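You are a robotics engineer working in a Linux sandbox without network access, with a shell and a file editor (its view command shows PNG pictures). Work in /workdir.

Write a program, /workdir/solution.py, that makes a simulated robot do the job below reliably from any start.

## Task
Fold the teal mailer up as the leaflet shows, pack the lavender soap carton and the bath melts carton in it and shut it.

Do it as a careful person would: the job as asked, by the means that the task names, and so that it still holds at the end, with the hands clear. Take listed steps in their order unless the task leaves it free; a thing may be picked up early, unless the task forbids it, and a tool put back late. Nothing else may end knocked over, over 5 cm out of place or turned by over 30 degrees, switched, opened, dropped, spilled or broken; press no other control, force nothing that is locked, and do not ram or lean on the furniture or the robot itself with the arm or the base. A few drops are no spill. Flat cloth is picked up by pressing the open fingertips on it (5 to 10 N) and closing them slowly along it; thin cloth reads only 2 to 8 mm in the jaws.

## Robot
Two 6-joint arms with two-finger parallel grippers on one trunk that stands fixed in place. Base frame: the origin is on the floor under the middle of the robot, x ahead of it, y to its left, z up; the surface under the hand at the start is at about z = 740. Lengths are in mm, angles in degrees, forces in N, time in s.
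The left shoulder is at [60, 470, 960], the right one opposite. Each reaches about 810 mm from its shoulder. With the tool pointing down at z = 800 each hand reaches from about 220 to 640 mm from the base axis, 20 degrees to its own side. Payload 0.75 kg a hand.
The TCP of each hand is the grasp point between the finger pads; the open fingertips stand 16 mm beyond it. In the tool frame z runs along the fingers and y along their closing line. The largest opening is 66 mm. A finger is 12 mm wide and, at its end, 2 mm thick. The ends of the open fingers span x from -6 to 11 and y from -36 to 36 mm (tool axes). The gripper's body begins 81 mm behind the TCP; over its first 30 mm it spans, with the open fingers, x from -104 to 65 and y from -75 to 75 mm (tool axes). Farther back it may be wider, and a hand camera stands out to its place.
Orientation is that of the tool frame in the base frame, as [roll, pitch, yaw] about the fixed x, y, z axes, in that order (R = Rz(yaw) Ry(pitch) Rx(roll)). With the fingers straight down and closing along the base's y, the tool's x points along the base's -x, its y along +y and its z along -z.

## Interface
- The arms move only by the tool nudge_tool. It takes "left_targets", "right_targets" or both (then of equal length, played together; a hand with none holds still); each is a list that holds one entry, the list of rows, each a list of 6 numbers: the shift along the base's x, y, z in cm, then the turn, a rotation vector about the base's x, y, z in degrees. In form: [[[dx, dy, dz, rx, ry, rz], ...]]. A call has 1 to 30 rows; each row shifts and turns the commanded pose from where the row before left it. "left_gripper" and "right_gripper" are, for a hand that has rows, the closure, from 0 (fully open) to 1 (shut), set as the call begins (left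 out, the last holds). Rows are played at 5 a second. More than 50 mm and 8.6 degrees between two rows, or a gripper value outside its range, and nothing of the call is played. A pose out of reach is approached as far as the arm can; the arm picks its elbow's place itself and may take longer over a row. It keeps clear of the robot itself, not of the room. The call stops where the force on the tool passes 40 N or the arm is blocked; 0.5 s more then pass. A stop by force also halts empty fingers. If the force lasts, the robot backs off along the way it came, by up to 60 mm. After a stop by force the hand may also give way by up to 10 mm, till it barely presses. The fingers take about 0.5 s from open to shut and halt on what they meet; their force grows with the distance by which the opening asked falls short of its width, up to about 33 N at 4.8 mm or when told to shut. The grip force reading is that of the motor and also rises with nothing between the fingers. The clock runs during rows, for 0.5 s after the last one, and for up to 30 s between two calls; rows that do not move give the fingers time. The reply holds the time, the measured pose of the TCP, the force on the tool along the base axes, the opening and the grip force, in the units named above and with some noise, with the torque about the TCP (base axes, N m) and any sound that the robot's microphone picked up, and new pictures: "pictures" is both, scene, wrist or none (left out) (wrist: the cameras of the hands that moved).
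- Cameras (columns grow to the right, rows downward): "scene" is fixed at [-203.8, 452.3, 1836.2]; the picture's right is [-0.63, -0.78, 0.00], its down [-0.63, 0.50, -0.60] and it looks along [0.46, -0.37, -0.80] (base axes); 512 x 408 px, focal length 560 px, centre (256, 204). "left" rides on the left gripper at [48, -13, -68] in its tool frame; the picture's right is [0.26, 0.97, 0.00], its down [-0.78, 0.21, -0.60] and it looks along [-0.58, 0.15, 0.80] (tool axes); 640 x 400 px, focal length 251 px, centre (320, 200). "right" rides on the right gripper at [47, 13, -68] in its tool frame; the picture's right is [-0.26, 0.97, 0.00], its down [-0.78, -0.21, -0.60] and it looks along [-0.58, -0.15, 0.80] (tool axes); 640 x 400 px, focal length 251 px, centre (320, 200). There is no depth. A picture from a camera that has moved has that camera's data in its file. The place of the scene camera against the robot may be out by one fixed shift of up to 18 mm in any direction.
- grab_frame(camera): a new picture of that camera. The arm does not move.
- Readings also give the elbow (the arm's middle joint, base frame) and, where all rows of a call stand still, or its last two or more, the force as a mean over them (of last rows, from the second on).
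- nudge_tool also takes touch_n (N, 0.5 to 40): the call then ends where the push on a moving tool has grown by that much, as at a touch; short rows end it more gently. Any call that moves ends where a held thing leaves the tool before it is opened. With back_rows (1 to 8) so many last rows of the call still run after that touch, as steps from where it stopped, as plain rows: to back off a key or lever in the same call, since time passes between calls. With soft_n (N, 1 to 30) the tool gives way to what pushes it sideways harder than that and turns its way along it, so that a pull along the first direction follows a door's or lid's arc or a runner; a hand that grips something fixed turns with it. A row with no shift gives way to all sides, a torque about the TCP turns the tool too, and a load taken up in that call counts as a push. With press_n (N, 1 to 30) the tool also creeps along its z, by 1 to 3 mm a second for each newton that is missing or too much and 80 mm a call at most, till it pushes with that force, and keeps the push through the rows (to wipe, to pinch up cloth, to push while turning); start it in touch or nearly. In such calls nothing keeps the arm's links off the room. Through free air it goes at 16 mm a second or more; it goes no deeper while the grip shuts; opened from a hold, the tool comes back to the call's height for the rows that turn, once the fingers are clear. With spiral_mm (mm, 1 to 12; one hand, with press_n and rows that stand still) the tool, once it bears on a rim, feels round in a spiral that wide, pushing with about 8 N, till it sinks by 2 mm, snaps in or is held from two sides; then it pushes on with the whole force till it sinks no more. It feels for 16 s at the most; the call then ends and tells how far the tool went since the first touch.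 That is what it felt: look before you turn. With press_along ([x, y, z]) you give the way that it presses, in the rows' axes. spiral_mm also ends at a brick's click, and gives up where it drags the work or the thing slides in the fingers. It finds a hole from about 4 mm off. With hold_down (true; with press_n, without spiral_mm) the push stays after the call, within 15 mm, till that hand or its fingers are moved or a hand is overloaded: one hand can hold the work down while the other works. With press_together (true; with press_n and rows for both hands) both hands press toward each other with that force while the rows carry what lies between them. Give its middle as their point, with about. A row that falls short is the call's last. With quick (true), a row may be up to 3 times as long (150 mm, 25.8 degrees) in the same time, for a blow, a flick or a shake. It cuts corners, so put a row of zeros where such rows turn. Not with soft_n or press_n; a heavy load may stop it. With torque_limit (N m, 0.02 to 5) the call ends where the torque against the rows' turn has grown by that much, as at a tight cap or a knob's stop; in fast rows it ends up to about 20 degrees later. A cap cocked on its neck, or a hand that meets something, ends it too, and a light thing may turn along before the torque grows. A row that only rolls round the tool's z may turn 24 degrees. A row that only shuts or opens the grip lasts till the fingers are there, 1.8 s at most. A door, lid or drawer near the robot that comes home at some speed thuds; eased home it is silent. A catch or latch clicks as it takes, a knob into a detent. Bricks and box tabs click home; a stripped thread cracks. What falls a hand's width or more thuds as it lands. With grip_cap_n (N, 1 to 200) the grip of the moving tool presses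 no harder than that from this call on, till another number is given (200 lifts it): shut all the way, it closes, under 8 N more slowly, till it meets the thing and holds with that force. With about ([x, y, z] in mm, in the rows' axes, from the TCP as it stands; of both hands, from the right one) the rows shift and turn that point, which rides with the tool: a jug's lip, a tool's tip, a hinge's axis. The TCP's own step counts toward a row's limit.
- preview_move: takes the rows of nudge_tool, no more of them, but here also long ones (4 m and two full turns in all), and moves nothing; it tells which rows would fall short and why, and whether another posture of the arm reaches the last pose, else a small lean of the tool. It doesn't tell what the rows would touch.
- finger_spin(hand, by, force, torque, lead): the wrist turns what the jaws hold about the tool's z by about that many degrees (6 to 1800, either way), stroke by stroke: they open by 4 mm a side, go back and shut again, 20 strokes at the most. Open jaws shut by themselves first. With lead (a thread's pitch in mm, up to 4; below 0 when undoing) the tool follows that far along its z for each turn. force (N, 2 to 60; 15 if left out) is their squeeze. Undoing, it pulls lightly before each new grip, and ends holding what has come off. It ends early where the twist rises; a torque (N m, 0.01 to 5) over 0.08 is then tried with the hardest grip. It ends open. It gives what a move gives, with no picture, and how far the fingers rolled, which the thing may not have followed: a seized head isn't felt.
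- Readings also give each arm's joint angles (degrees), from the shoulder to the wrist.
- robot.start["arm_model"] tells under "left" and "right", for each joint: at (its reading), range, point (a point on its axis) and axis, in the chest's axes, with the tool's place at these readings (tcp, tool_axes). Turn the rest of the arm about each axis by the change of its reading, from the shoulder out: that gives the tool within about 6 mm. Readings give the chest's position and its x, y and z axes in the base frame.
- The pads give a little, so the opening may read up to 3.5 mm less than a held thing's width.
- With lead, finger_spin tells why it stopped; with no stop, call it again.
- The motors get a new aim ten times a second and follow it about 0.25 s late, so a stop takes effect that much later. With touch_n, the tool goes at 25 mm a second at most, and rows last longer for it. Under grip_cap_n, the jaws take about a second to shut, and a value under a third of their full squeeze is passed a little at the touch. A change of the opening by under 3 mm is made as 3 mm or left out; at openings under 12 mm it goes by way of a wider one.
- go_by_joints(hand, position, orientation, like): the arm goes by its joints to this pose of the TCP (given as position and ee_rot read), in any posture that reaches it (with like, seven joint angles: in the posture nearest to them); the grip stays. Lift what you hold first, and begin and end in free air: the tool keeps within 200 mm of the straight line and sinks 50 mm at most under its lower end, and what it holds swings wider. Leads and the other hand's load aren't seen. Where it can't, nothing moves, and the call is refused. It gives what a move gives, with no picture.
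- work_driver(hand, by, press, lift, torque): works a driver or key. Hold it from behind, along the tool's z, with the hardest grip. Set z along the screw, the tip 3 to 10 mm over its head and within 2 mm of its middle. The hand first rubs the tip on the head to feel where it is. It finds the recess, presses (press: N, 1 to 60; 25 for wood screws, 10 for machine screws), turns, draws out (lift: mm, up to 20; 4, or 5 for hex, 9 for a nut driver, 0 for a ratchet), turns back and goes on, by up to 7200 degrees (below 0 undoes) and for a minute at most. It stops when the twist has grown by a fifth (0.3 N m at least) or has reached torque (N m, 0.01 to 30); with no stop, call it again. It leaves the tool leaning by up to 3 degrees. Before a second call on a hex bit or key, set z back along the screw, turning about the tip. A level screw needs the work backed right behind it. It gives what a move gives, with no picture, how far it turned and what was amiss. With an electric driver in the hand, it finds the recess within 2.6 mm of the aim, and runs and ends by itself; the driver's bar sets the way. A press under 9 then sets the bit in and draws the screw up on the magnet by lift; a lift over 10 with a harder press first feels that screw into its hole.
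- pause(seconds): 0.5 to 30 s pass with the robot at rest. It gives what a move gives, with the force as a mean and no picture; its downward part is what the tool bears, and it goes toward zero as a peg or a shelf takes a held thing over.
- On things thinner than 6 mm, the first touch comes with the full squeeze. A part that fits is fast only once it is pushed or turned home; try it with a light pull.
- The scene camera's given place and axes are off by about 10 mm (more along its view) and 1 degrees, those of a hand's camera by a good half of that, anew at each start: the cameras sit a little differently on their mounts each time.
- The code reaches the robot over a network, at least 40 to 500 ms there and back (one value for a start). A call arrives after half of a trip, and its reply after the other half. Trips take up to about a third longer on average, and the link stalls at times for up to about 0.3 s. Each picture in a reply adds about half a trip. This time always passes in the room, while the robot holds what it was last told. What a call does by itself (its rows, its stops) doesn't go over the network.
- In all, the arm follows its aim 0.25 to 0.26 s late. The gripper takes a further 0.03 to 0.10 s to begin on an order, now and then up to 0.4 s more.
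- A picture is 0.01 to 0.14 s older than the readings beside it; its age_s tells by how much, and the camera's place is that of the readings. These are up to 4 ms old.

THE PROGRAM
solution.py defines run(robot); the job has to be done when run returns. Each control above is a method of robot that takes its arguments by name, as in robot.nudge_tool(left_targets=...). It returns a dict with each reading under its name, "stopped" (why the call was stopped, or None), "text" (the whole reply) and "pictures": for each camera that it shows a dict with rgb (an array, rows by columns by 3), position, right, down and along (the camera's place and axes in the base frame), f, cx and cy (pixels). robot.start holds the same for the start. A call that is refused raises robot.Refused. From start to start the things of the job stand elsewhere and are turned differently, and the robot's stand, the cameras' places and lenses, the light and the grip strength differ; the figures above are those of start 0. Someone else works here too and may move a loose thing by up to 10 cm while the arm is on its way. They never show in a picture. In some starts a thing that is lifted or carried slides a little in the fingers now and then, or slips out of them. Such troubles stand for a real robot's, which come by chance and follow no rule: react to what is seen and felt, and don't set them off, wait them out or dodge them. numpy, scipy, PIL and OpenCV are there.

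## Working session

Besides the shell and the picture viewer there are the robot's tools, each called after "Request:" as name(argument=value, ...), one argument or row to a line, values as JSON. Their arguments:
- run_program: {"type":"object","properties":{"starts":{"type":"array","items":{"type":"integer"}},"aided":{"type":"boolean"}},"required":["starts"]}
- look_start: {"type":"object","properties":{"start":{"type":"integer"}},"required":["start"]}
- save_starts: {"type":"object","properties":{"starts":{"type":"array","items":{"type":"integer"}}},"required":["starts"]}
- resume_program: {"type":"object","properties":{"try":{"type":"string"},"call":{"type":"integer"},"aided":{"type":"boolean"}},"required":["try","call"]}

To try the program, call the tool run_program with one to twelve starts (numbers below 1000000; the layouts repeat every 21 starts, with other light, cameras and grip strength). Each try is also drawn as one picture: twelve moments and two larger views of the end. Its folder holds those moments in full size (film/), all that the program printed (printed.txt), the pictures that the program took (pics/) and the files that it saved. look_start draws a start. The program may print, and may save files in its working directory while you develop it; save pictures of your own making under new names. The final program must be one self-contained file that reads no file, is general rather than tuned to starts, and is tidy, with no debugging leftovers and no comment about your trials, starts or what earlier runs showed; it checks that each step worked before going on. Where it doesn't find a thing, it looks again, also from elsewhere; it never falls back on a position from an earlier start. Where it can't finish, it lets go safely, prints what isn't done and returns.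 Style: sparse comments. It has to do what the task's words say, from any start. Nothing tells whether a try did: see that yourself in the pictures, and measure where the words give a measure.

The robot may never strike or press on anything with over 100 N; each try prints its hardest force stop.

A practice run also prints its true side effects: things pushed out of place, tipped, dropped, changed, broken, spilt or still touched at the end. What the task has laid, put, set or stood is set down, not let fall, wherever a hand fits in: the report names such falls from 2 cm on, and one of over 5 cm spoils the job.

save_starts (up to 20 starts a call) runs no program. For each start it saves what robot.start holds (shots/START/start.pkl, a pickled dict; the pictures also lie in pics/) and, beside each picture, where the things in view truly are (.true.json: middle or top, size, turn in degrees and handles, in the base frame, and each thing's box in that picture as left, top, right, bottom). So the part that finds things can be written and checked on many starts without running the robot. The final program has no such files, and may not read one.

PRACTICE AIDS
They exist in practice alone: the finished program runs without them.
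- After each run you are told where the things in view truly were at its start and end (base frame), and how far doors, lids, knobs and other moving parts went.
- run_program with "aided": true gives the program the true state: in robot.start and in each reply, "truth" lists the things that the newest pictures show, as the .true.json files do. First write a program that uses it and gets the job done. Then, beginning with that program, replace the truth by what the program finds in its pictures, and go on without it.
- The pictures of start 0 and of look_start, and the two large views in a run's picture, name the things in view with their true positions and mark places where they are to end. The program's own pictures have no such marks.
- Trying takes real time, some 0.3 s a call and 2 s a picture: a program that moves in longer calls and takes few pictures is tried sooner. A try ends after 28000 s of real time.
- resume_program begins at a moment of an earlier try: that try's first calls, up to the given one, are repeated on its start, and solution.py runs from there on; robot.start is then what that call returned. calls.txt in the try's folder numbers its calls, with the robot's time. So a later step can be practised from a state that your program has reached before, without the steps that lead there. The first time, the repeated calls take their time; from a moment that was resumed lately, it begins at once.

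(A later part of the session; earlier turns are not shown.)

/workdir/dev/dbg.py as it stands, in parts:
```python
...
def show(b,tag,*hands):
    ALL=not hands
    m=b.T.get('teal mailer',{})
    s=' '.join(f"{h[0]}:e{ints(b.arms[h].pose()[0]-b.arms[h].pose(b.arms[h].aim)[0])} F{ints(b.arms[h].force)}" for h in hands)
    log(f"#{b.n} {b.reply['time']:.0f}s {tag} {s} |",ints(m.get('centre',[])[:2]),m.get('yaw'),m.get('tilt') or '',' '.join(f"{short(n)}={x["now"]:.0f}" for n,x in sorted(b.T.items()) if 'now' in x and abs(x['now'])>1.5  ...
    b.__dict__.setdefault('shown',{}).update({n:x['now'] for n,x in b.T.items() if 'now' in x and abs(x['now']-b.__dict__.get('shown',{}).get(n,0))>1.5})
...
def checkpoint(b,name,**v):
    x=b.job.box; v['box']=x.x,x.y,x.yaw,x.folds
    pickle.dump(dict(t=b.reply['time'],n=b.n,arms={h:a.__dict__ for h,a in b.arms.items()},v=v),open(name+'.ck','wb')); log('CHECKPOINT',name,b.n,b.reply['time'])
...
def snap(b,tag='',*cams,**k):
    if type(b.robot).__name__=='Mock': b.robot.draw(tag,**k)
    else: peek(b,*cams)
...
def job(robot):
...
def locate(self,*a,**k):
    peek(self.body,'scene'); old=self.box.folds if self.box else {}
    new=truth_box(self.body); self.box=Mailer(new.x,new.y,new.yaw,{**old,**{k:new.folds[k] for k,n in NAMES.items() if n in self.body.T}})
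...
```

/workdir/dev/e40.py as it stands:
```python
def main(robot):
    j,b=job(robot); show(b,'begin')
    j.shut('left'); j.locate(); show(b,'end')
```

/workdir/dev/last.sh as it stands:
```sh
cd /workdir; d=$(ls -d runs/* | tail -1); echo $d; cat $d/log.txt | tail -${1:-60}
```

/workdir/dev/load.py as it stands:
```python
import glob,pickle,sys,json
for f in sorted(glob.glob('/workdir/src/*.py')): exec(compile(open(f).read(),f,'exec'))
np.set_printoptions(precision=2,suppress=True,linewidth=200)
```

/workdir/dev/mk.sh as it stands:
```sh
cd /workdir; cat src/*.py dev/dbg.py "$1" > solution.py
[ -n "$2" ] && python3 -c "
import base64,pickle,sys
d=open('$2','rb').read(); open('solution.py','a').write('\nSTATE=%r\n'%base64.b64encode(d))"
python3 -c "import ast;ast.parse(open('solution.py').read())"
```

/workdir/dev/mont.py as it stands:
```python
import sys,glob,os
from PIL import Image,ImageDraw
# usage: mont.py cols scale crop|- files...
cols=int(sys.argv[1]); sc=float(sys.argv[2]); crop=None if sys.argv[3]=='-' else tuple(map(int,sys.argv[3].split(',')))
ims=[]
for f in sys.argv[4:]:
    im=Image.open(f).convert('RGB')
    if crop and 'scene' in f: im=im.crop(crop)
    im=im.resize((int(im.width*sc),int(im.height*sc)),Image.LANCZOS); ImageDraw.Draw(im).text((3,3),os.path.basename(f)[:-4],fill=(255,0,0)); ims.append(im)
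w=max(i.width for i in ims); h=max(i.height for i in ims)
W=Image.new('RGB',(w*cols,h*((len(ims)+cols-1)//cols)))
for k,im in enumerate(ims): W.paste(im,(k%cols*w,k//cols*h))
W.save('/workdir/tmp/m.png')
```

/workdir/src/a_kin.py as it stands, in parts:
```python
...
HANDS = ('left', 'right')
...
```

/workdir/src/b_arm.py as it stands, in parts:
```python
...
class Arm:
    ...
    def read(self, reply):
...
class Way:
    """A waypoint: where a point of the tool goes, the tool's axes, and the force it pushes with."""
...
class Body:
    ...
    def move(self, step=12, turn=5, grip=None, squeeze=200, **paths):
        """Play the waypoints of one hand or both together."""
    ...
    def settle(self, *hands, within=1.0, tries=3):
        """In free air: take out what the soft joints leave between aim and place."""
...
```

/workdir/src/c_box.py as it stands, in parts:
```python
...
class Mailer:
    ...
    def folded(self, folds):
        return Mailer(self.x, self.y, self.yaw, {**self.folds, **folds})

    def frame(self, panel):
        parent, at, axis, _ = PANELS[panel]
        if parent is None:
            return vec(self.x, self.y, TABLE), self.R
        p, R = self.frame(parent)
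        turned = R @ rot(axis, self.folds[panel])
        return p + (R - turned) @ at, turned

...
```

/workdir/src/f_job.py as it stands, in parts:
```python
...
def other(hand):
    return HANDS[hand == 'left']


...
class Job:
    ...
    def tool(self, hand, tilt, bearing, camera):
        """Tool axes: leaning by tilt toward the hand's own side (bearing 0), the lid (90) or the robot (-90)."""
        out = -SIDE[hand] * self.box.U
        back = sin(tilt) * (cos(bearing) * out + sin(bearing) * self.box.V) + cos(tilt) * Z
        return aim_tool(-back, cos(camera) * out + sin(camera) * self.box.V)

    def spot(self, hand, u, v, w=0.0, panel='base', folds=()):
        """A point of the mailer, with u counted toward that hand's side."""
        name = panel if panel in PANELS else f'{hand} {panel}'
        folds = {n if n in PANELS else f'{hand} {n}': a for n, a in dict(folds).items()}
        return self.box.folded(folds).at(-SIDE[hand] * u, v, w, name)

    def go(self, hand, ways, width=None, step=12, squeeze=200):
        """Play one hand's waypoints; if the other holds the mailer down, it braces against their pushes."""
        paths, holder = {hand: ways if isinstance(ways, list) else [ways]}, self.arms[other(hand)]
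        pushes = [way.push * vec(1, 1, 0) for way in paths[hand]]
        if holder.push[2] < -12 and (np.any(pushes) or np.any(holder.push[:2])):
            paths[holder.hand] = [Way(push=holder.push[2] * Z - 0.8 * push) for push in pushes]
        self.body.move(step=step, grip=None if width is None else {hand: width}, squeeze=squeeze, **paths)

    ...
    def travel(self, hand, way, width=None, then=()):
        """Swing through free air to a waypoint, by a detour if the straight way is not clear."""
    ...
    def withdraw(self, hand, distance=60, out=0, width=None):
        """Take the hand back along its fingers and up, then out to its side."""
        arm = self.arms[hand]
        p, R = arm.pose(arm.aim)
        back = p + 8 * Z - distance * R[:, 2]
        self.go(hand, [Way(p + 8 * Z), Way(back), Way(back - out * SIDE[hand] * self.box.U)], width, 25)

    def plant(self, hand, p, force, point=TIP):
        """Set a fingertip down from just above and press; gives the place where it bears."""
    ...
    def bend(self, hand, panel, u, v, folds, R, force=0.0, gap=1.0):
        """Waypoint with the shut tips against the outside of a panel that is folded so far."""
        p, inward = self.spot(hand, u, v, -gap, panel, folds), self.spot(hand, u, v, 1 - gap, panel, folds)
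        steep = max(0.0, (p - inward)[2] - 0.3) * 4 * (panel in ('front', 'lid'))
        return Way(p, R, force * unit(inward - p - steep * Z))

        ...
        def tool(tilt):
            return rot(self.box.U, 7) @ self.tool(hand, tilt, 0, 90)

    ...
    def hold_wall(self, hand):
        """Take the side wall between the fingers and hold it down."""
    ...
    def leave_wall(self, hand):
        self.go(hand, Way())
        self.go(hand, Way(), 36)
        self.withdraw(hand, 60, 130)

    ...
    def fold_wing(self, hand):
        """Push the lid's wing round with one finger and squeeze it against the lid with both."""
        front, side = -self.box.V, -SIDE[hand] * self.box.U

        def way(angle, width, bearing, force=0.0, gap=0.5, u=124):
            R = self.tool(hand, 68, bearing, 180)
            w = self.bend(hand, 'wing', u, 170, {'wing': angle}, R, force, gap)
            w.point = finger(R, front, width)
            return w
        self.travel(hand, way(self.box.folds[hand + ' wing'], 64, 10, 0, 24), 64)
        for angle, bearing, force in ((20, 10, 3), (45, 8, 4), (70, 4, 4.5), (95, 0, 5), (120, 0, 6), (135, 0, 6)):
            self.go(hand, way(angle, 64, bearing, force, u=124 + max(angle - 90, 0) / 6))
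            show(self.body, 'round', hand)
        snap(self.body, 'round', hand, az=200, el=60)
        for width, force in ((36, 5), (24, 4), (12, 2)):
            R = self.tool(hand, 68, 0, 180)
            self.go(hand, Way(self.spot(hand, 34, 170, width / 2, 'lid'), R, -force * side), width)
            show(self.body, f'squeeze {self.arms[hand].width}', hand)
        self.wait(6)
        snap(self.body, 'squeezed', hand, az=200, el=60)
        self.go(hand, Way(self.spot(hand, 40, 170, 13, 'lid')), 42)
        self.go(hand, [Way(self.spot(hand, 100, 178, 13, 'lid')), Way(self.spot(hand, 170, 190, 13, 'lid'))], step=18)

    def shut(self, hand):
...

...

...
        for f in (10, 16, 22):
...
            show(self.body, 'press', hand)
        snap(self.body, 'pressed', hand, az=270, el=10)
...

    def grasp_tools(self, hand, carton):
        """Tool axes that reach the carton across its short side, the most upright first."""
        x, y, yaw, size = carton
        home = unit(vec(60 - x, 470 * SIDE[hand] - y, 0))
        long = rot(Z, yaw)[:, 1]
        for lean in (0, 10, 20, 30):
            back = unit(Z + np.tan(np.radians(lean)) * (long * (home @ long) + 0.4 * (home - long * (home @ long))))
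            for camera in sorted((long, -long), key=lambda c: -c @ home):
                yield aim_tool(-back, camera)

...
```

```bash
cd /workdir; python3 - <<'E'
s=open('src/f_job.py').read()
a=s.index("    def shut(self"); b=s.index("    def grasp_tools(self")
s=s[:a]+'''    def shut(self, hand):
        """One hand keeps the tuck flap turned in while the other brings the lid down."""
        helper = other(hand)
        low, high = self.tool(hand, 56, -22, -22), self.tool(helper, 42, 18, 90)

        def tuck(lid, angle, force, gap=1.0):
            w = self.bend(hand, 'tuck', 14, 262, {'lid': lid, 'tuck': angle}, low, 0, gap)
            return Way(w.p, low, -force * self.box.folded({'lid': lid}).frame('lid')[1][:, 1])

        def top(lid, force, gap=1.0):
            w = self.bend(helper, 'lid', 22, 178, {'lid': lid}, high, 1, gap)
            return Way(w.p, high, force * w.push)
        lid, angle = self.box.folds['lid'], self.box.folds['tuck']
        self.travel(hand, tuck(lid, angle, 0, 30), 0)
        for w in [tuck(lid, angle, 1), tuck(lid + 3, 95, 5), tuck(10, 105, 6), tuck(20, 105, 5), tuck(32, 102, 4)]:
            self.go(hand, w)
            show(self.body, 'tuck', hand)
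        self.travel(helper, top(32, 0, 35), 0, [top(32, 0, 8), top(33, 2)])
        show(self.body, 'helper', *HANDS)
        for lid, angle in ((42, 110), (52, 114), (60, 114), (66, 114), (70, 112)):
            self.body.move(step=8, **{hand: tuck(lid, angle, 7), helper: top(lid, 5)})
            show(self.body, f'both {lid}', *HANDS)
        snap(self.body, 'shut', hand, helper, az=270, el=10)
        self.go(hand, [tuck(70, 100, 0, 3), tuck(66, 100, 0, 25)])
        show(self.body, 'off', *HANDS)
        self.go(helper, [top(80, 5), top(90, 6)], step=8)
        show(self.body, 'down', *HANDS)
        p = self.spot(hand, 8, 215, 0, 'lid', {'lid': 90})
        self.go(hand, [Way(p + 30 * Z - 40 * self.box.V), Way(p + 25 * Z, self.tool(hand, 50, -5, -5))])
        self.plant(hand, p + 2 * Z, 6)
        for f in (10, 16, 22):
            self.go(hand, Way(push=-f * Z))
            show(self.body, 'press', hand)
        snap(self.body, 'pressed', hand, az=270, el=10)
        self.withdraw(helper, 60, 100)
        self.withdraw(hand, 60, 100)

'''+s[b:]
open('src/f_job.py','w').write(s)
E
sh dev/mk.sh dev/e40.py; python3 dev/mock.py "x=405,y=0,yaw=-90,stiff=1.0,folds={**BOXED,'tuck':72,'left wing':100,'right wing':100},cartons={'lavender soap carton':(405,29,90,(52,76,19)),'bath melts carton':(405,-34,-90,(46,70,18))}" | head -48
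```

```text
#3 5s begin  | 405,0 -90.0  BW=90 FW=89 LBE=90 LFE=90 LIW=90 LLW=100 LOW=90 LWT=90 RBE=90 RFE=90 RIW=90 RLW=100 ROW=90 RWT=90 TF=72 
#5 10s tuck l:e0,0,0 F1,0,3 | 405,0 -90.0  L=2 TF=79 l_tipp~tuck:0 l_tipm~tuck:0
#6 11s tuck l:e-1,0,-2 F0,0,5 | 405,0 -90.0  L=4 TF=103 l_tipp~tuck:2 l_tipm~tuck:2
#7 12s tuck l:e0,0,-1 F0,-1,6 | 404,0 -90.1  BW=92 L=9 TF=112 l_tipp~tuck:3 l_tipm~tuck:3
#8 13s tuck l:e0,0,-1 F1,-3,4 | 404,0 -90.3  L=19 l_tipp~tuck:3 l_tipm~tuck:3
#9 14s tuck l:e1,0,1 F0,-2,5 | 404,0 -90.4  L=30 TF=108 l_tipp~tuck:2 l_tipm~tuck:2
#10 21s helper l:e-2,0,-1 F-2,0,3 r:e1,0,0 F7,4,1 | 405,-1 -91.0  TF=106 l_tipp~tuck:2 l_tipm~tuck:2 r_tipp~lid:2 r_tipm~lid:2
#11 22s both 42 l:e-1,2,-5 F-3,-1,3 r:e-1,0,-3 F6,4,2 | 408,-1 -93.7  L=45 TF=110 l_tipp~tuck:2 l_tipm~tuck:2 r_tipp~lid:2 r_tipm~lid:2
#12 23s both 52 l:e4,6,-6 F-3,0,3 r:e3,-3,-4 F7,4,2 | 416,-3 -100.4  L=56 TF=102 l_tipp~tuck:2 l_tipm~tuck:2 r_tipp~lid:2 r_tipm~lid:2
#13 24s both 60 l:e7,7,-5 F-3,0,2 r:e4,-3,-4 F6,3,2 | 419,-6 -103.4  L=64 TF=97 l_tipp~tuck:2 l_tipm~tuck:2 r_tipp~lid:2 r_tipm~lid:2
EXC Failed('the right arm cannot reach [409. -22. 831.] (4, [  39.   41.   80.   51.   54. -173.])') main:1040 shut:852 move:951 move:245 plan:238
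  {'left': array([  50.,   29.,  115.,  143.,   23., -154.]), 'right': array([  38.,   41.,   79.,   50.,   55., -173.])} real 5s
```

```bash
cd /workdir; python3 - <<'E'
s=open('src/f_job.py').read()
s=s.replace("self.tool(helper, 42, 18, 90)","self.tool(helper, 50, 14, 14)").replace("'tuck', 14, 262,","'tuck', 0, 262,").replace("'lid', 22, 178,","'lid', 0, 170,")
s=s.replace("tuck(lid, angle, 7), helper: top(lid, 5)","tuck(lid, angle, 4.5), helper: top(lid, 5)")
open('src/f_job.py','w').write(s)
E
sh dev/mk.sh dev/e40.py; python3 dev/mock.py "x=405,y=0,yaw=-90,stiff=1.0,folds={**BOXED,'tuck':72,'left wing':100,'right wing':100},cartons={'lavender soap carton':(405,29,90,(52,76,19)),'bath melts carton':(405,-34,-90,(46,70,18))}" | head -48
```

```text
#3 5s begin  | 405,0 -90.0  BW=90 FW=89 LBE=90 LFE=90 LIW=90 LLW=100 LOW=90 LWT=90 RBE=90 RFE=90 RIW=90 RLW=100 ROW=90 RWT=90 TF=72 
#5 11s tuck l:e0,0,0 F1,-1,2 | 405,0 -90.0  L=2 TF=79 l_tipp~tuck:0 l_tipm~tuck:0
#6 12s tuck l:e-1,0,-2 F0,0,5 | 405,0 -90.0  L=4 TF=103 l_tipp~tuck:2 l_tipm~tuck:2
#7 13s tuck l:e0,0,-1 F0,-1,6 | 405,0 -90.0  BW=92 L=9 TF=112 l_tipp~tuck:2 l_tipm~tuck:2
#8 14s tuck l:e0,0,-1 F1,-3,4 | 405,0 -90.1  L=19 l_tipp~tuck:3 l_tipm~tuck:3
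#9 15s tuck l:e1,0,1 F0,-2,4 | 405,0 -90.1  L=31 TF=108 l_tipp~tuck:2 l_tipm~tuck:2
   tight travel right -19 -14
#11 24s helper l:e-1,1,-1 F-2,-1,3 r:e1,1,-1 F7,5,0 | 406,0 -90.3  TF=106 l_tipp~tuck:2 l_tipm~tuck:2 r_tipp~lid:1 r_tipm~lid:1
#12 25s both 42 l:e-2,0,-3 F-3,-1,3 r:e0,0,-2 F7,4,3 | 406,0 -90.3  L=43 TF=112 l_tipp~tuck:2 l_tipm~tuck:2 r_tipp~lid:2 r_tipm~lid:2
#13 26s both 52 l:e-3,0,-3 F-4,0,3 r:e1,0,-2 F7,4,3 | 406,-1 -90.3  L=53 l_tipp~tuck:3 l_tipm~tuck:3 r_tipp~lid:2 r_tipm~lid:2
#14 27s both 60 l:e-4,-1,-2 F-4,-1,3 r:e3,-1,-1 F6,4,3 | 407,-1 -90.3  L=61 TF=110 l_tipp~tuck:3 l_tipm~tuck:3 r_tipp~lid:2 r_tipm~lid:2
#15 28s both 66 l:e-3,-1,-2 F-4,-1,2 r:e4,-2,0 F4,2,4 | 408,-2 -90.5  L=67 l_tipp~tuck:2 l_tipm~tuck:2 r_tipp~lid:2 r_tipm~lid:2
#16 29s both 70 l:e-2,0,-2 F-4,-1,2 r:e4,-2,0 F3,-1,9 | 410,-2 -90.8  L=71 TF=104 l_tipp~tuck:2 l_tipm~tuck:2 r_tipp~lid:4 r_tipm~lid:4 l_tipp~front:1 l_tipm~front:1
#17 31s off l:e0,0,0 F2,-2,-1 r:e0,-1,-1 F0,-1,7 | 407,-1 -90.9  FW=83 L=72 TF=99 l_tipp~front:2 l_tipp~tuck:3 l_tipm~front:2 l_tipm~tuck:3 r_tipp~lid:5 r_tipm~lid:5 front~tuck:1
#18 32s down l:e0,0,0 F2,-2,-1 r:e-1,0,0 F0,-2,9 | 403,-1 -91.0  FW=88 L=92 TF=88 r_tipp~lid:4 r_tipm~lid:4 front~tuck:1 base~tuck:1
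#24 40s press l:e1,1,0 F-1,-1,10 | 400,2 -90.4   r_tipp~lid:11 r_tipm~lid:11 base~tuck:8 front~tuck:1 l_tipp~lid:9 l_tipm~lid:9
#25 41s press l:e4,4,-1 F0,2,17 | 401,6 -89.0  BW=88 L=95 TF=84 l_tipp~lid:16 l_tipm~lid:16 base~tuck:13 front~tuck:1 r_tipp~lid:16 r_tipm~lid:16
#26 42s press l:e6,7,-1 F3,-6,21 | 398,10 -87.8  BW=83 L=100 TF=79 l_tipp~lid:20 l_tipm~lid:20 r_tipp~lid:22 r_tipm~lid:22 base~tuck:16 front~tuck:2 tuck~lavender soap carton:1
#29 48s end  | 394,11 -85.8  BW=92 FW=87 LBE=90 LFE=90 LIW=90 LLW=100 LOW=90 LWT=90 L=90 RBE=90 RFE=90 RIW=90 RLW=100 ROW=90 RWT=90 TF=90 l_tipp~lid:20 l_tipm~lid:20 r_tipp~lid:16 r_tipm~lid:16 base~tuck:15 front~tuck:2 tuck~bath melts carton:3 tuck~lavender soap carton:2
  {'left': array([  28.,   17.,  126.,   84.,   40., -127.]), 'right': array([  23.,   31.,   99.,   61.,   60., -119.])} real 14s
```

```bash
cd /workdir; python3 - <<'E'
s=open('src/f_job.py').read()
s=s.replace("'tuck', 0, 262,","'tuck', 0, 260,").replace("(66, 114), (70, 112))","(67, 114))").replace("[tuck(70, 100, 0, 3), tuck(66, 100, 0, 25)]","[tuck(64, 104, 0, 3), tuck(58, 100, 0, 25)]")
s=s.replace("for f in (10, 16, 22):\n            self.go(hand, Way(push=-f * Z))","for f in (8, 11):\n            self.go(hand, Way(push=-f * Z))")
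open('src/f_job.py','w').write(s)
E
sh dev/mk.sh dev/e40.py runs/064_start15/wing2.ck
```

```text
(no output)
```

Request:
resume_program(
  try="runs/064_start15",
  call=550,
  aided=true,
)

```text
start 15: the program ran to its end; ended at 1017 s after 27 calls; force stops 0; side effects: gift box front is still touched; gift box left dust is still touched; picture: runs/066_start15/film.png
truly, at the start (base frame, mm): teal mailer middle [348.0, 19.0, 741.0], turned -96.0 degrees; lavender soap carton middle [535.0, 204.0, 749.0], turned 55.0 degrees; teal mailer inside top [352.0, 19.0, 743.0], turned -96.0 degrees; bath melts carton middle [442.0, -269.0, 749.0], turned -25.0 degrees; teal mailer right inner wall middle [327.0, -174.0, 741.0], turned to 0.0 degrees (shut 90.0, open 0.0); teal mailer right wall top middle [330.0, -140.0, 741.0], turned to 0.0 degrees (shut 90.0, open 0.0); teal mailer right outer wall middle [334.0, -105.0, 741.0], turned to -0.0 degrees (shut 90.0, open 0.0); teal mailer right front ear middle [249.0, -86.0, 741.0], turned to -0.0 degrees (shut 90.0, open 0.0); teal mailer right back ear middle [422.0, -105.0, 741.0], turned to 0.0 degrees (shut 90.0, open 0.0); teal mailer front wall middle [261.0, 29.0, 741.0], turned to 0.0 degrees (shut 90.0, open 0.0); teal mailer right lid wing middle [510.0, -105.0, 741.0], turned to 0.0 degrees (shut 90.0, open 0.0); teal mailer back wall middle [436.0, 9.0, 741.0], turned to -0.0 degrees (shut 90.0, open 0.0); teal mailer lid middle [521.0, 0.0, 741.0], turned to -0.0 degrees (shut 90.0, open 0.0); teal mailer left front ear middle [275.0, 143.0, 741.0], turned to -0.0 degrees (shut 90.0, open 0.0); teal mailer left outer wall middle [362.0, 143.0, 741.0], turned to -0.0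 degrees (shut 90.0, open 0.0)
truly, at the end (base frame, mm): teal mailer middle [441.0, 25.0, 742.0], turned -66.0 degrees; lavender soap carton middle [432.0, 54.0, 753.0], turned 115.0 degrees; bath melts carton middle [459.0, -1.0, 752.0], turned 114.0 degrees; teal mailer front wall middle [389.0, 2.0, 773.0], turned to 89.3 degrees (shut 90.0, open 0.0); teal mailer right front ear middle [448.0, -70.0, 772.0], turned to 89.5 degrees (shut 90.0, open 0.0); teal mailer right wall top middle [478.0, -57.0, 804.0], turned to 93.7 degrees (shut 90.0, open 0.0); teal mailer right inner wall middle [476.0, -54.0, 773.0], turned to 85.7 degrees (shut 90.0, open 0.0); teal mailer right outer wall middle [479.0, -60.0, 773.0], turned to 89.6 degrees (shut 90.0, open 0.0); teal mailer left wall top middle [404.0, 107.0, 805.0], turned to 84.3 degrees (shut 90.0, open 0.0); teal mailer left inner wall middle [406.0, 104.0, 774.0], turned to 95.0 degrees (shut 90.0, open 0.0); teal mailer right back ear middle [507.0, -44.0, 772.0], turned to 89.5 degrees (shut 90.0, open 0.0); teal mailer right lid wing middle [507.0, -31.0, 861.0], turned to 99.8 degrees (shut 90.0, open 0.0); teal mailer back wall middle [493.0, 48.0, 773.0], turned to 89.2 degrees (shut 90.0, open 0.0); teal mailer lid middle [496.0, 50.0, 859.0], turned to -2.0 degrees (shut 90.0, open 0.0); teal mailer left back ear middle [433.0, 120.0, 772.0], turned to 89.5 degrees (shut 90.0, open 0.0); teal mailer left lid wing middle [449.0, 105.0, 861.0], turned to 121.1 degrees (shut 90.0, open 0.0)
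truly, parts that move: teal mailer right inner wall turns from 90 (shut) to 0 (open) degrees: 0 at the start, 0 to 109.4 on the way, 85.7 at the end; teal mailer right wall top turns from 90 (shut) to 0 (open) degrees: 0 at the start, -0.1 to 98.2 on the way, 93.7 at the end; teal mailer right outer wall turns from 90 (shut) to 0 (open) degrees: -0 at the start, -0 to 90.4 on the way, 89.6 at the end; teal mailer right front ear turns from 90 (shut) to 0 (open) degrees: -0 at the start, -51.3 to 146.1 on the way, 89.5 at the end; teal mailer right back ear turns from 90 (shut) to 0 (open) degrees: 0 at the start, -33.9 to 142.3 on the way, 89.5 at the end; teal mailer front wall turns from 90 (shut) to 0 (open) degrees: 0 at the start, 0 to 152.9 on the way, 89.3 at the end; teal mailer right lid wing turns from 90 (shut) to 0 (open) degrees: 0 at the start, -8.2 to 170.7 on the way, 99.8 at the end; teal mailer back wall turns from 90 (shut) to 0 (open) degrees: -0 at the start, -0 to 149.8 on the way, 89.2 at the end
```

```bash
cd /workdir; sh dev/last.sh 50
```

```text
runs/066_start15
   ! 0 taken
#551 974s begin  | 404,-4 -88.0  LBE=90 LIW=95 LLW=102 LOW=90 LWT=84 RBE=90 RIW=86 RLW=80 ROW=90 RWT=95 TF=72 
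#554 985s tuck l:e1,2,0 F0,0,2 | 404,-4 -88.0  BW=91 FW=90 L=2 
#555 986s tuck l:e-2,1,-4 F0,0,2 | 404,-4 -88.0  TF=106 
#556 987s tuck l:e0,2,-6 F-1,0,4 | 404,-4 -88.0  TF=115 
#557 988s tuck l:e5,7,-9 F3,-2,-1 | 404,-4 -88.0  L=-2 TF=80 
#558 989s tuck l:e6,7,-6 F1,-1,1 | 404,-4 -88.0  TF=73 
   tight travel right -21 -16
#559 995s helper l:e5,8,-7 F0,0,0 r:e-4,0,-6 F5,3,-2 | 441,25 -66.0  RLW=101 TF=64 
#560 996s both 42 l:e9,9,-5 F1,-1,1 r:e-6,-1,-10 F4,3,-1 | 441,25 -66.0   
#561 998s both 52 l:e10,10,-4 F1,1,2 r:e-4,-2,-11 F4,3,-1 | 441,25 -66.0   
#562 998s both 60 l:e12,10,-3 F0,-1,0 r:e-4,-2,-11 F4,2,-1 | 441,25 -66.0   
#563 1000s both 67 l:e13,11,-2 F1,-1,2 r:e-3,-3,-10 F0,0,1 | 441,25 -66.0   
#566 1002s off l:e-1,1,-1 F3,-2,-2 r:e-3,-3,-11 F2,1,0 | 441,25 -66.0   
#567 1003s down l:e-1,1,-1 F2,-2,-2 r:e0,-3,-9 F0,1,2 | 441,25 -66.0   
EXC Failed('the left hand found nothing to press on') main:1040 shut:861 plant:476
```

```bash
cd /workdir; python3 - <<'E'
s=open('src/f_job.py').read()
a=s.index("        def tuck(lid, angle, force, gap=1.0):"); b=s.index("        snap(self.body, 'shut', hand, helper")
s=s[:a]+'''        def tuck(lid, angle, force, gap=1.0, v=260):
            w = self.bend(hand, 'tuck', 0, v, {'lid': lid, 'tuck': angle}, low, 1, gap)
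            return Way(w.p, low, force * w.push)

        def top(lid, force, gap=1.0):
            w = self.bend(helper, 'lid', 0, 172, {'lid': lid}, high, 1, gap)
            return Way(w.p, high, force * w.push)
        lid, angle = self.box.folds['lid'], self.box.folds['tuck']
        self.travel(hand, tuck(lid, angle, 0, 30, 249), 0, [tuck(lid, angle, 0, 8, 249)])
        self.body.settle(hand)
        for a, force in ((lid, 4), (10, 4), (20, 3.5), (32, 3), (44, 3)):
            w = tuck(a, angle + 12, force, 1, 249)
            w.push = w.push + 1.5 * self.box.folded({'lid': a}).frame('lid')[1][:, 2] * (a > lid)
            self.go(hand, w)
            show(self.body, 'tuck', hand)
        self.travel(helper, top(44, 0, 35), 0, [top(44, 0, 8), top(46, 5)])
        show(self.body, 'helper', *HANDS)
        self.go(hand, [tuck(46, angle, 0, 5, 249), tuck(46, angle, 0, 5)])
        show(self.body, 'shifted', *HANDS)
        for lid, angle, force in ((46, 90, 2), (49, 104, 3.5), (54, 114, 4.5), (60, 114, 4.5), (67, 114, 4.5)):
            self.body.move(step=8, **{hand: tuck(lid, angle, force), helper: top(lid, 5)})
            show(self.body, f'both {lid}', *HANDS)
'''+s[b:]
open('src/f_job.py','w').write(s)
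E
sh dev/mk.sh dev/e40.py runs/064_start15/wing2.ck
```

```text
(no output)
```

Request:
resume_program(
  try="runs/064_start15",
  call=550,
  aided=true,
)

```text
start 15: the program ran to its end; ended at 1027 s after 34 calls; force stops 0; side effects: none; picture: runs/067_start15/film.png
truly, at the start (base frame, mm): teal mailer middle [348.0, 19.0, 741.0], turned -96.0 degrees; lavender soap carton middle [535.0, 204.0, 749.0], turned 55.0 degrees; teal mailer inside top [352.0, 19.0, 743.0], turned -96.0 degrees; bath melts carton middle [442.0, -269.0, 749.0], turned -25.0 degrees; teal mailer right inner wall middle [327.0, -174.0, 741.0], turned to 0.0 degrees (shut 90.0, open 0.0); teal mailer right wall top middle [330.0, -140.0, 741.0], turned to 0.0 degrees (shut 90.0, open 0.0); teal mailer right outer wall middle [334.0, -105.0, 741.0], turned to -0.0 degrees (shut 90.0, open 0.0); teal mailer right front ear middle [249.0, -86.0, 741.0], turned to -0.0 degrees (shut 90.0, open 0.0); teal mailer right back ear middle [422.0, -105.0, 741.0], turned to 0.0 degrees (shut 90.0, open 0.0); teal mailer front wall middle [261.0, 29.0, 741.0], turned to 0.0 degrees (shut 90.0, open 0.0); teal mailer right lid wing middle [510.0, -105.0, 741.0], turned to 0.0 degrees (shut 90.0, open 0.0); teal mailer back wall middle [436.0, 9.0, 741.0], turned to -0.0 degrees (shut 90.0, open 0.0); teal mailer lid middle [521.0, 0.0, 741.0], turned to -0.0 degrees (shut 90.0, open 0.0); teal mailer left front ear middle [275.0, 143.0, 741.0], turned to -0.0 degrees (shut 90.0, open 0.0); teal mailer left outer wall middle [362.0, 143.0, 741.0], turned to -0.0 degrees (shut 90.0, open 0.0)
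truly, at the end (base frame, mm): teal mailer middle [427.0, -18.0, 741.0], turned -113.0 degrees; teal mailer right lid wing middle [396.0, -95.0, 830.0], turned to 88.6 degrees (shut 90.0, open 0.0); teal mailer right wall top middle [391.0, -101.0, 804.0], turned to 93.6 degrees (shut 90.0, open 0.0); teal mailer right outer wall middle [390.0, -104.0, 773.0], turned to 89.6 degrees (shut 90.0, open 0.0); teal mailer lid middle [445.0, -26.0, 845.0], turned to 42.0 degrees (shut 90.0, open 0.0); teal mailer back wall middle [479.0, -40.0, 773.0], turned to 89.9 degrees (shut 90.0, open 0.0); teal mailer tuck flap middle [389.0, -1.0, 874.0], turned to 73.3 degrees (shut 90.0, open 0.0); teal mailer left outer wall middle [464.0, 68.0, 773.0], turned to 89.6 degrees (shut 90.0, open 0.0); teal mailer front wall middle [376.0, 4.0, 773.0], turned to 90.9 degrees (shut 90.0, open 0.0); mailer leaflet middle [774.0, 36.0, 873.0], turned -91.0 degrees
truly, parts that move: teal mailer right inner wall turns from 90 (shut) to 0 (open) degrees: 0 at the start, 0 to 85.7 on the way, 85.7 at the end; teal mailer right wall top turns from 90 (shut) to 0 (open) degrees: 0 at the start, 0 to 94.9 on the way, 93.6 at the end; teal mailer right outer wall turns from 90 (shut) to 0 (open) degrees: -0 at the start, -0 to 89.6 on the way, 89.6 at the end; teal mailer right front ear turns from 90 (shut) to 0 (open) degrees: -0 at the start, -0 to 89.5 on the way, 89.5 at the end; teal mailer right back ear turns from 90 (shut) to 0 (open) degrees: 0 at the start, 0 to 0 on the way, 0 at the end; teal mailer front wall turns from 90 (shut) to 0 (open) degrees: 0 at the start, 0 to 91.3 on the way, 90.9 at the end; teal mailer right lid wing turns from 90 (shut) to 0 (open) degrees: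 0 at the start, 0 to 88.6 on the way, 88.6 at the end; teal mailer back wall turns from 90 (shut) to 0 (open) degrees: -0 at the start, -0 to 91.2 on the way, 89.9 at the end
```

```bash
cd /workdir; sh dev/last.sh 50
```

```text
runs/067_start15
   ! 0 taken
#551 974s begin  | 404,-4 -88.0  LFE=90 LIW=95 LLW=102 LOW=90 LWT=84 RFE=90 RIW=86 RLW=80 ROW=90 RWT=95 TF=72 
#556 987s tuck l:e0,1,0 F1,0,5 | 404,-4 -88.0  BW=91 L=8 
#557 988s tuck l:e-1,0,-3 F4,-2,2 | 403,-4 -88.0  FW=90 L=22 
#558 989s tuck l:e0,1,-4 F2,-2,1 | 403,-4 -88.0  L=31 RLW=85 
#559 990s tuck l:e3,2,5 F-1,0,4 | 403,-4 -88.0  L=34 RLW=87 
#560 991s tuck l:e0,4,-5 F0,0,2 | 411,-5 -90.0  L=15 
   tight travel right -20 -17
#562 1003s helper l:e-12,-2,-8 F-5,2,1 r:e20,-7,13 F9,2,8 | 405,-8 -91.0  L=22 
#563 1004s shifted l:e-4,-2,-1 F1,-2,-1 r:e11,-6,7 F2,-1,4 | 391,-6 -93.0  L=19 TF=74 
#564 1005s both 46 l:e-9,-3,-3 F-5,3,2 r:e10,-6,6 F4,-2,4 | 390,-5 -93.0  TF=89 
#565 1006s both 49 l:e-3,-1,-2 F-4,3,2 r:e11,-6,7 F6,0,3 | 386,-3 -96.0  L=14 TF=106 
#566 1007s both 54 l:e0,0,1 F-7,4,4 r:e13,-7,8 F5,-3,8 | 384,-2 -97.0  TF=115 
#567 1008s both 60 l:e3,1,4 F-3,-1,4 r:e16,-6,13 F5,-1,12 | 384,-2 -97.0  L=16 
#568 1009s both 67 l:e4,2,2 F-1,-1,2 r:e19,-5,19 F1,-5,21 | 384,-2 -97.0   
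#571 1011s off l:e-2,-1,-2 F1,-3,-2 r:e14,-2,17 F-1,-4,21 | 382,-1 -95.0  L=20 TF=71 
#572 1013s down l:e-6,-1,-2 F1,-1,-2 r:e19,1,33 F-1,-8,28 | 382,0 -93.0 3 L=31 TF=67 
#579 1020s press l:e-3,1,-4 F-11,4,16 | 391,-14 -99.0 28 BW=89 FW=91 L=72 TF=91 
#580 1021s press l:e-4,2,-4 F-15,7,18 | 391,-14 -99.0 27  
#584 1027s end  | 427,-18 -113.0  BW=90 FW=91 LIW=95 LLW=102 LOW=90 LWT=84 L=42 RLW=89 ROW=90 RWT=94 TF=73 
```

```bash
cd /workdir; cat > dev/e40.py <<'E'
def main(robot):
    j,b=job(robot); show(b,'begin')
    j.fold_wing('right'); j.locate(); show(b,'wing'); checkpoint(b,'wing1')
    j.leave_wall('left'); j.hold_wall('right'); j.locate()
    j.fold_wing('left'); j.locate(); show(b,'wing'); 
    j.leave_wall('right'); j.locate(); checkpoint(b,'wing2')
    j.shut('left'); j.locate(); show(b,'end')
E
sh dev/mk.sh dev/e40.py runs/063_start15/tuck.ck
```

```text
(no output)
```

Request:
resume_program(
  try="runs/063_start15",
  call=499,
  aided=true,
)

```text
start 15: the program ran to its end; ended at 909 s after 17 calls; force stops 0; side effects: gift box lid is still touched; gift box right dust is still touched; gift box left side is still touched; gift box left inner is still touched; picture: runs/068_start15/film.png
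truly, at the start (base frame, mm): teal mailer middle [348.0, 19.0, 741.0], turned -96.0 degrees; lavender soap carton middle [535.0, 204.0, 749.0], turned 55.0 degrees; teal mailer inside top [352.0, 19.0, 743.0], turned -96.0 degrees; bath melts carton middle [442.0, -269.0, 749.0], turned -25.0 degrees; teal mailer right inner wall middle [327.0, -174.0, 741.0], turned to 0.0 degrees (shut 90.0, open 0.0); teal mailer right wall top middle [330.0, -140.0, 741.0], turned to 0.0 degrees (shut 90.0, open 0.0); teal mailer right outer wall middle [334.0, -105.0, 741.0], turned to -0.0 degrees (shut 90.0, open 0.0); teal mailer right front ear middle [249.0, -86.0, 741.0], turned to -0.0 degrees (shut 90.0, open 0.0); teal mailer right back ear middle [422.0, -105.0, 741.0], turned to 0.0 degrees (shut 90.0, open 0.0); teal mailer front wall middle [261.0, 29.0, 741.0], turned to 0.0 degrees (shut 90.0, open 0.0); teal mailer right lid wing middle [510.0, -105.0, 741.0], turned to 0.0 degrees (shut 90.0, open 0.0); teal mailer back wall middle [436.0, 9.0, 741.0], turned to -0.0 degrees (shut 90.0, open 0.0); teal mailer lid middle [521.0, 0.0, 741.0], turned to -0.0 degrees (shut 90.0, open 0.0); teal mailer left front ear middle [275.0, 143.0, 741.0], turned to -0.0 degrees (shut 90.0, open 0.0); teal mailer left outer wall middle [362.0, 143.0, 741.0], turned to -0.0 degrees (shut 90.0, open 0.0)
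truly, at the end (base frame, mm): teal mailer middle [378.0, -45.0, 746.0], turned -87.0 degrees; lavender soap carton middle [379.0, -16.0, 758.0], turned 93.0 degrees; bath melts carton middle [384.0, -77.0, 757.0], turned 93.0 degrees; teal mailer left wall top middle [369.0, 44.0, 811.0], turned to 84.2 degrees (shut 90.0, open 0.0); teal mailer right lid wing middle [420.0, -113.0, 869.0], turned to 125.6 degrees (shut 90.0, open 0.0); teal mailer left inner wall middle [371.0, 41.0, 780.0], turned to 96.1 degrees (shut 90.0, open 0.0); teal mailer lid middle [435.0, -43.0, 868.0], turned to -9.3 degrees (shut 90.0, open 0.0); teal mailer right wall top middle [379.0, -136.0, 808.0], turned to 93.9 degrees (shut 90.0, open 0.0); teal mailer tuck flap middle [415.0, -45.0, 933.0], turned to 72.0 degrees (shut 90.0, open 0.0); teal mailer right back ear middle [413.0, -134.0, 777.0], turned to 89.5 degrees (shut 90.0, open 0.0); teal mailer left lid wing middle [429.0, 62.0, 869.0], turned to 0.0 degrees (shut 90.0, open 0.0); teal mailer right inner wall middle [381.0, -132.0, 777.0], turned to 85.5 degrees (shut 90.0, open 0.0); teal mailer back wall middle [432.0, -42.0, 782.0], turned to 90.3 degrees (shut 90.0, open 0.0); teal mailer right outer wall middle [382.0, -139.0, 777.0], turned to 89.6 degrees (shut 90.0, open 0.0); teal mailer front wall middle [320.0, -49.0, 774.0], turned to 89.5 degrees (shut 90.0, open 0.0); mailer leaflet middle [774.0, 36.0, 873.0], turned -91.0 degrees
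truly, parts that move: teal mailer right inner wall turns from 90 (shut) to 0 (open) degrees: 0 at the start, 0 to 109.4 on the way, 85.5 at the end; teal mailer right wall top turns from 90 (shut) to 0 (open) degrees: 0 at the start, -0.1 to 98.2 on the way, 93.9 at the end; teal mailer right outer wall turns from 90 (shut) to 0 (open) degrees: -0 at the start, -0 to 90.4 on the way, 89.6 at the end; teal mailer right front ear turns from 90 (shut) to 0 (open) degrees: -0 at the start, -51.3 to 146.1 on the way, 89.5 at the end; teal mailer right back ear turns from 90 (shut) to 0 (open) degrees: 0 at the start, -33.9 to 142.3 on the way, 89.5 at the end; teal mailer front wall turns from 90 (shut) to 0 (open) degrees: 0 at the start, 0 to 152.9 on the way, 89.5 at the end; teal mailer right lid wing turns from 90 (shut) to 0 (open) degrees: 0 at the start, -8.2 to 171.8 on the way, 125.6 at the end; teal mailer back wall turns from 90 (shut) to 0 (open) degrees: -0 at the start, -0 to 149.8 on the way, 90.3 at the end
```

```bash
cd /workdir; sh dev/last.sh 70 | grep -v "round\|squeeze"
```

```text
runs/068_start15
   ! 0 taken
#500 881s begin  | 407,-3 -86.0  BW=90 FW=89 LBE=90 LIW=96 LOW=90 LWT=84 RLW=-2 ROW=90 RWT=94 TF=72 
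   ! 510 stopped in row 1 (right hand): the held thing left the tool; the commanded pose is now the measured one
   ! 516 stops so far: 1 / stopped in row 8 (right hand): the arm was blocked; the commanded pose is now the measured one
EXC Failed('stopped in row 8 (right hand): the arm was blocked; the commanded pose is now the measured one') main:1045 fold_wing:830 go:423 move:956 move:278
```

```bash
cd /workdir; python3 - <<'E'
s=open('src/f_job.py').read()
s=s.replace("""        self.go(hand, Way(self.spot(hand, 40, 170, 13, 'lid')), 42)
        self.go(hand, [Way(self.spot(hand, 100, 178, 13, 'lid')), Way(self.spot(hand, 170, 190, 13, 'lid'))], step=18)
""","""        self.go(hand, Way(self.spot(hand, 40, 170, 8, 'lid')), 23)
        self.go(hand, Way(self.spot(hand, 66, 174, 9, 'lid')))
        show(self.body, 'half out', hand)
        self.go(hand, [Way(self.spot(hand, 100, 178, 12, 'lid')), Way(self.spot(hand, 170, 190, 13, 'lid'))], 38, step=15)
""")
open('src/f_job.py','w').write(s)
E
sh dev/mk.sh dev/e40.py runs/063_start15/tuck.ck
```

```text
(no output)
```

Request:
resume_program(
  try="runs/063_start15",
  call=499,
  aided=true,
)

```text
start 15: the program ran to its end; ended at 909 s after 17 calls; force stops 0; side effects: gift box lid is still touched; gift box right dust is still touched; gift box left side is still touched; gift box left inner is still touched; picture: runs/069_start15/film.png
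truly, at the start (base frame, mm): teal mailer middle [348.0, 19.0, 741.0], turned -96.0 degrees; lavender soap carton middle [535.0, 204.0, 749.0], turned 55.0 degrees; teal mailer inside top [352.0, 19.0, 743.0], turned -96.0 degrees; bath melts carton middle [442.0, -269.0, 749.0], turned -25.0 degrees; teal mailer right inner wall middle [327.0, -174.0, 741.0], turned to 0.0 degrees (shut 90.0, open 0.0); teal mailer right wall top middle [330.0, -140.0, 741.0], turned to 0.0 degrees (shut 90.0, open 0.0); teal mailer right outer wall middle [334.0, -105.0, 741.0], turned to -0.0 degrees (shut 90.0, open 0.0); teal mailer right front ear middle [249.0, -86.0, 741.0], turned to -0.0 degrees (shut 90.0, open 0.0); teal mailer right back ear middle [422.0, -105.0, 741.0], turned to 0.0 degrees (shut 90.0, open 0.0); teal mailer front wall middle [261.0, 29.0, 741.0], turned to 0.0 degrees (shut 90.0, open 0.0); teal mailer right lid wing middle [510.0, -105.0, 741.0], turned to 0.0 degrees (shut 90.0, open 0.0); teal mailer back wall middle [436.0, 9.0, 741.0], turned to -0.0 degrees (shut 90.0, open 0.0); teal mailer lid middle [521.0, 0.0, 741.0], turned to -0.0 degrees (shut 90.0, open 0.0); teal mailer left front ear middle [275.0, 143.0, 741.0], turned to -0.0 degrees (shut 90.0, open 0.0); teal mailer left outer wall middle [362.0, 143.0, 741.0], turned to -0.0 degrees (shut 90.0, open 0.0)
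truly, at the end (base frame, mm): teal mailer middle [372.0, -48.0, 746.0], turned -88.0 degrees; lavender soap carton middle [374.0, -19.0, 758.0], turned 92.0 degrees; teal mailer inside top [376.0, -48.0, 748.0], turned -88.0 degrees; bath melts carton middle [377.0, -81.0, 757.0], turned 91.0 degrees; teal mailer left wall top middle [367.0, 42.0, 810.0], turned to 84.3 degrees (shut 90.0, open 0.0); teal mailer right lid wing middle [420.0, -111.0, 868.0], turned to 140.5 degrees (shut 90.0, open 0.0); teal mailer left inner wall middle [368.0, 39.0, 780.0], turned to 96.1 degrees (shut 90.0, open 0.0); teal mailer left outer wall middle [368.0, 45.0, 779.0], turned to 89.6 degrees (shut 90.0, open 0.0); teal mailer left front ear middle [337.0, 41.0, 776.0], turned to 89.5 degrees (shut 90.0, open 0.0); teal mailer lid middle [432.0, -47.0, 866.0], turned to -8.8 degrees (shut 90.0, open 0.0); teal mailer tuck flap middle [413.0, -48.0, 932.0], turned to 72.0 degrees (shut 90.0, open 0.0); teal mailer right wall top middle [373.0, -138.0, 809.0], turned to 93.8 degrees (shut 90.0, open 0.0); teal mailer left lid wing middle [429.0, 59.0, 867.0], turned to 0.0 degrees (shut 90.0, open 0.0); teal mailer back wall middle [428.0, -46.0, 781.0], turned to 89.9 degrees (shut 90.0, open 0.0); teal mailer right back ear middle [406.0, -137.0, 777.0], turned to 89.5 degrees (shut 90.0, open 0.0); teal mailer right inner wall middle [374.0, -134.0, 778.0], turned to 85.5 degrees (shut 90.0, open 0.0)
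truly, parts that move: teal mailer right inner wall turns from 90 (shut) to 0 (open) degrees: 0 at the start, 0 to 85.5 on the way, 85.5 at the end; teal mailer right wall top turns from 90 (shut) to 0 (open) degrees: 0 at the start, 0 to 93.9 on the way, 93.8 at the end; teal mailer right outer wall turns from 90 (shut) to 0 (open) degrees: -0 at the start, -0 to 89.6 on the way, 89.6 at the end; teal mailer right front ear turns from 90 (shut) to 0 (open) degrees: -0 at the start, -0 to -0 on the way, -0 at the end; teal mailer right back ear turns from 90 (shut) to 0 (open) degrees: 0 at the start, 0 to 89.5 on the way, 89.5 at the end; teal mailer front wall turns from 90 (shut) to 0 (open) degrees: 0 at the start, 0 to 89.5 on the way, 89.5 at the end; teal mailer right lid wing turns from 90 (shut) to 0 (open) degrees: 0 at the start, -1.8 to 170.8 on the way, 140.5 at the end; teal mailer back wall turns from 90 (shut) to 0 (open) degrees: -0 at the start, -0 to 91.2 on the way, 89.9 at the end
```

```bash
cd /workdir; sh dev/last.sh 70 | grep -v "round\|squeeze"
```

```text
runs/069_start15
   ! 0 taken
#500 881s begin  | 407,-3 -86.0  BW=90 FW=89 LBE=90 LFE=90 LIW=96 LOW=90 LWT=84 RLW=-2 RWT=94 TF=72 
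#515 907s half out r:e-23,25,-4 F4,16,-2 | 389,-18 -90.0  L=-2 RLW=156 
   ! 516 stops so far: 1 / stopped in row 7 (right hand): the arm was blocked; the commanded pose is now the measured one
EXC Failed('stopped in row 7 (right hand): the arm was blocked; the commanded pose is now the measured one') main:1047 fold_wing:832 go:423 move:958 move:278
```

```bash
cd /workdir; ls runs/069_start15/pics runs/069_start15/film; cat runs/069_start15/log.txt; cd runs/069_start15; python3 ../../dev/mont.py 2 1 - $(ls pics/*right.png | tail -2)
```

```text
runs/069_start15/film:
00_881s.png
01_881s.png
02_881s.png
03_881s.png
04_881s.png
05_881s.png
06_881s.png
07_881s.png
08_881s.png
09_881s.png
10_909s.png
11_909s.png

runs/069_start15/pics:
551_scene.json
551_scene.png
552_scene.json
552_scene.png
560_right.json
560_right.png
565_right.json
565_right.png
   ! 0 taken
#500 881s begin  | 407,-3 -86.0  BW=90 FW=89 LBE=90 LFE=90 LIW=96 LOW=90 LWT=84 RLW=-2 RWT=94 TF=72 
#502 888s round r:e-3,2,-4 F7,0,-3 | 406,-3 -87.0  RBE=90 RIW=85 RLW=18 ROW=90 
#503 889s round r:e-4,2,-3 F5,0,-3 | 406,-3 -87.0  RLW=44 
#504 890s round r:e-6,4,-2 F4,-1,-3 | 406,-3 -87.0 1 RLW=77 
#505 891s round r:e-7,8,-1 F4,0,-2 | 406,-3 -87.0  RLW=107 
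#506 892s round r:e0,5,3 F-4,-3,3 | 406,-3 -87.0  RLW=128 
#507 893s round r:e5,1,4 F-3,-3,2 | 406,-3 -87.0  L=-2 RLW=140 
#509 895s squeeze 35.4 r:e-7,8,0 F5,1,-3 | 403,-7 -87.0   
#510 896s squeeze 23.5 r:e-8,8,2 F-3,-2,1 | 401,-8 -87.0  RLW=157 
#511 898s squeeze 11.0 r:e-8,9,2 F-4,-1,1 | 401,-8 -87.0  BW=91 RLW=171 
#515 907s half out r:e-23,25,-4 F4,16,-2 | 389,-18 -90.0  L=-2 RLW=156 
   ! 516 stops so far: 1 / stopped in row 7 (right hand): the arm was blocked; the commanded pose is now the measured one
EXC Failed('stopped in row 7 (right hand): the arm was blocked; the commanded pose is now the measured one') main:1047 fold_wing:832 go:423 move:958 move:278
```

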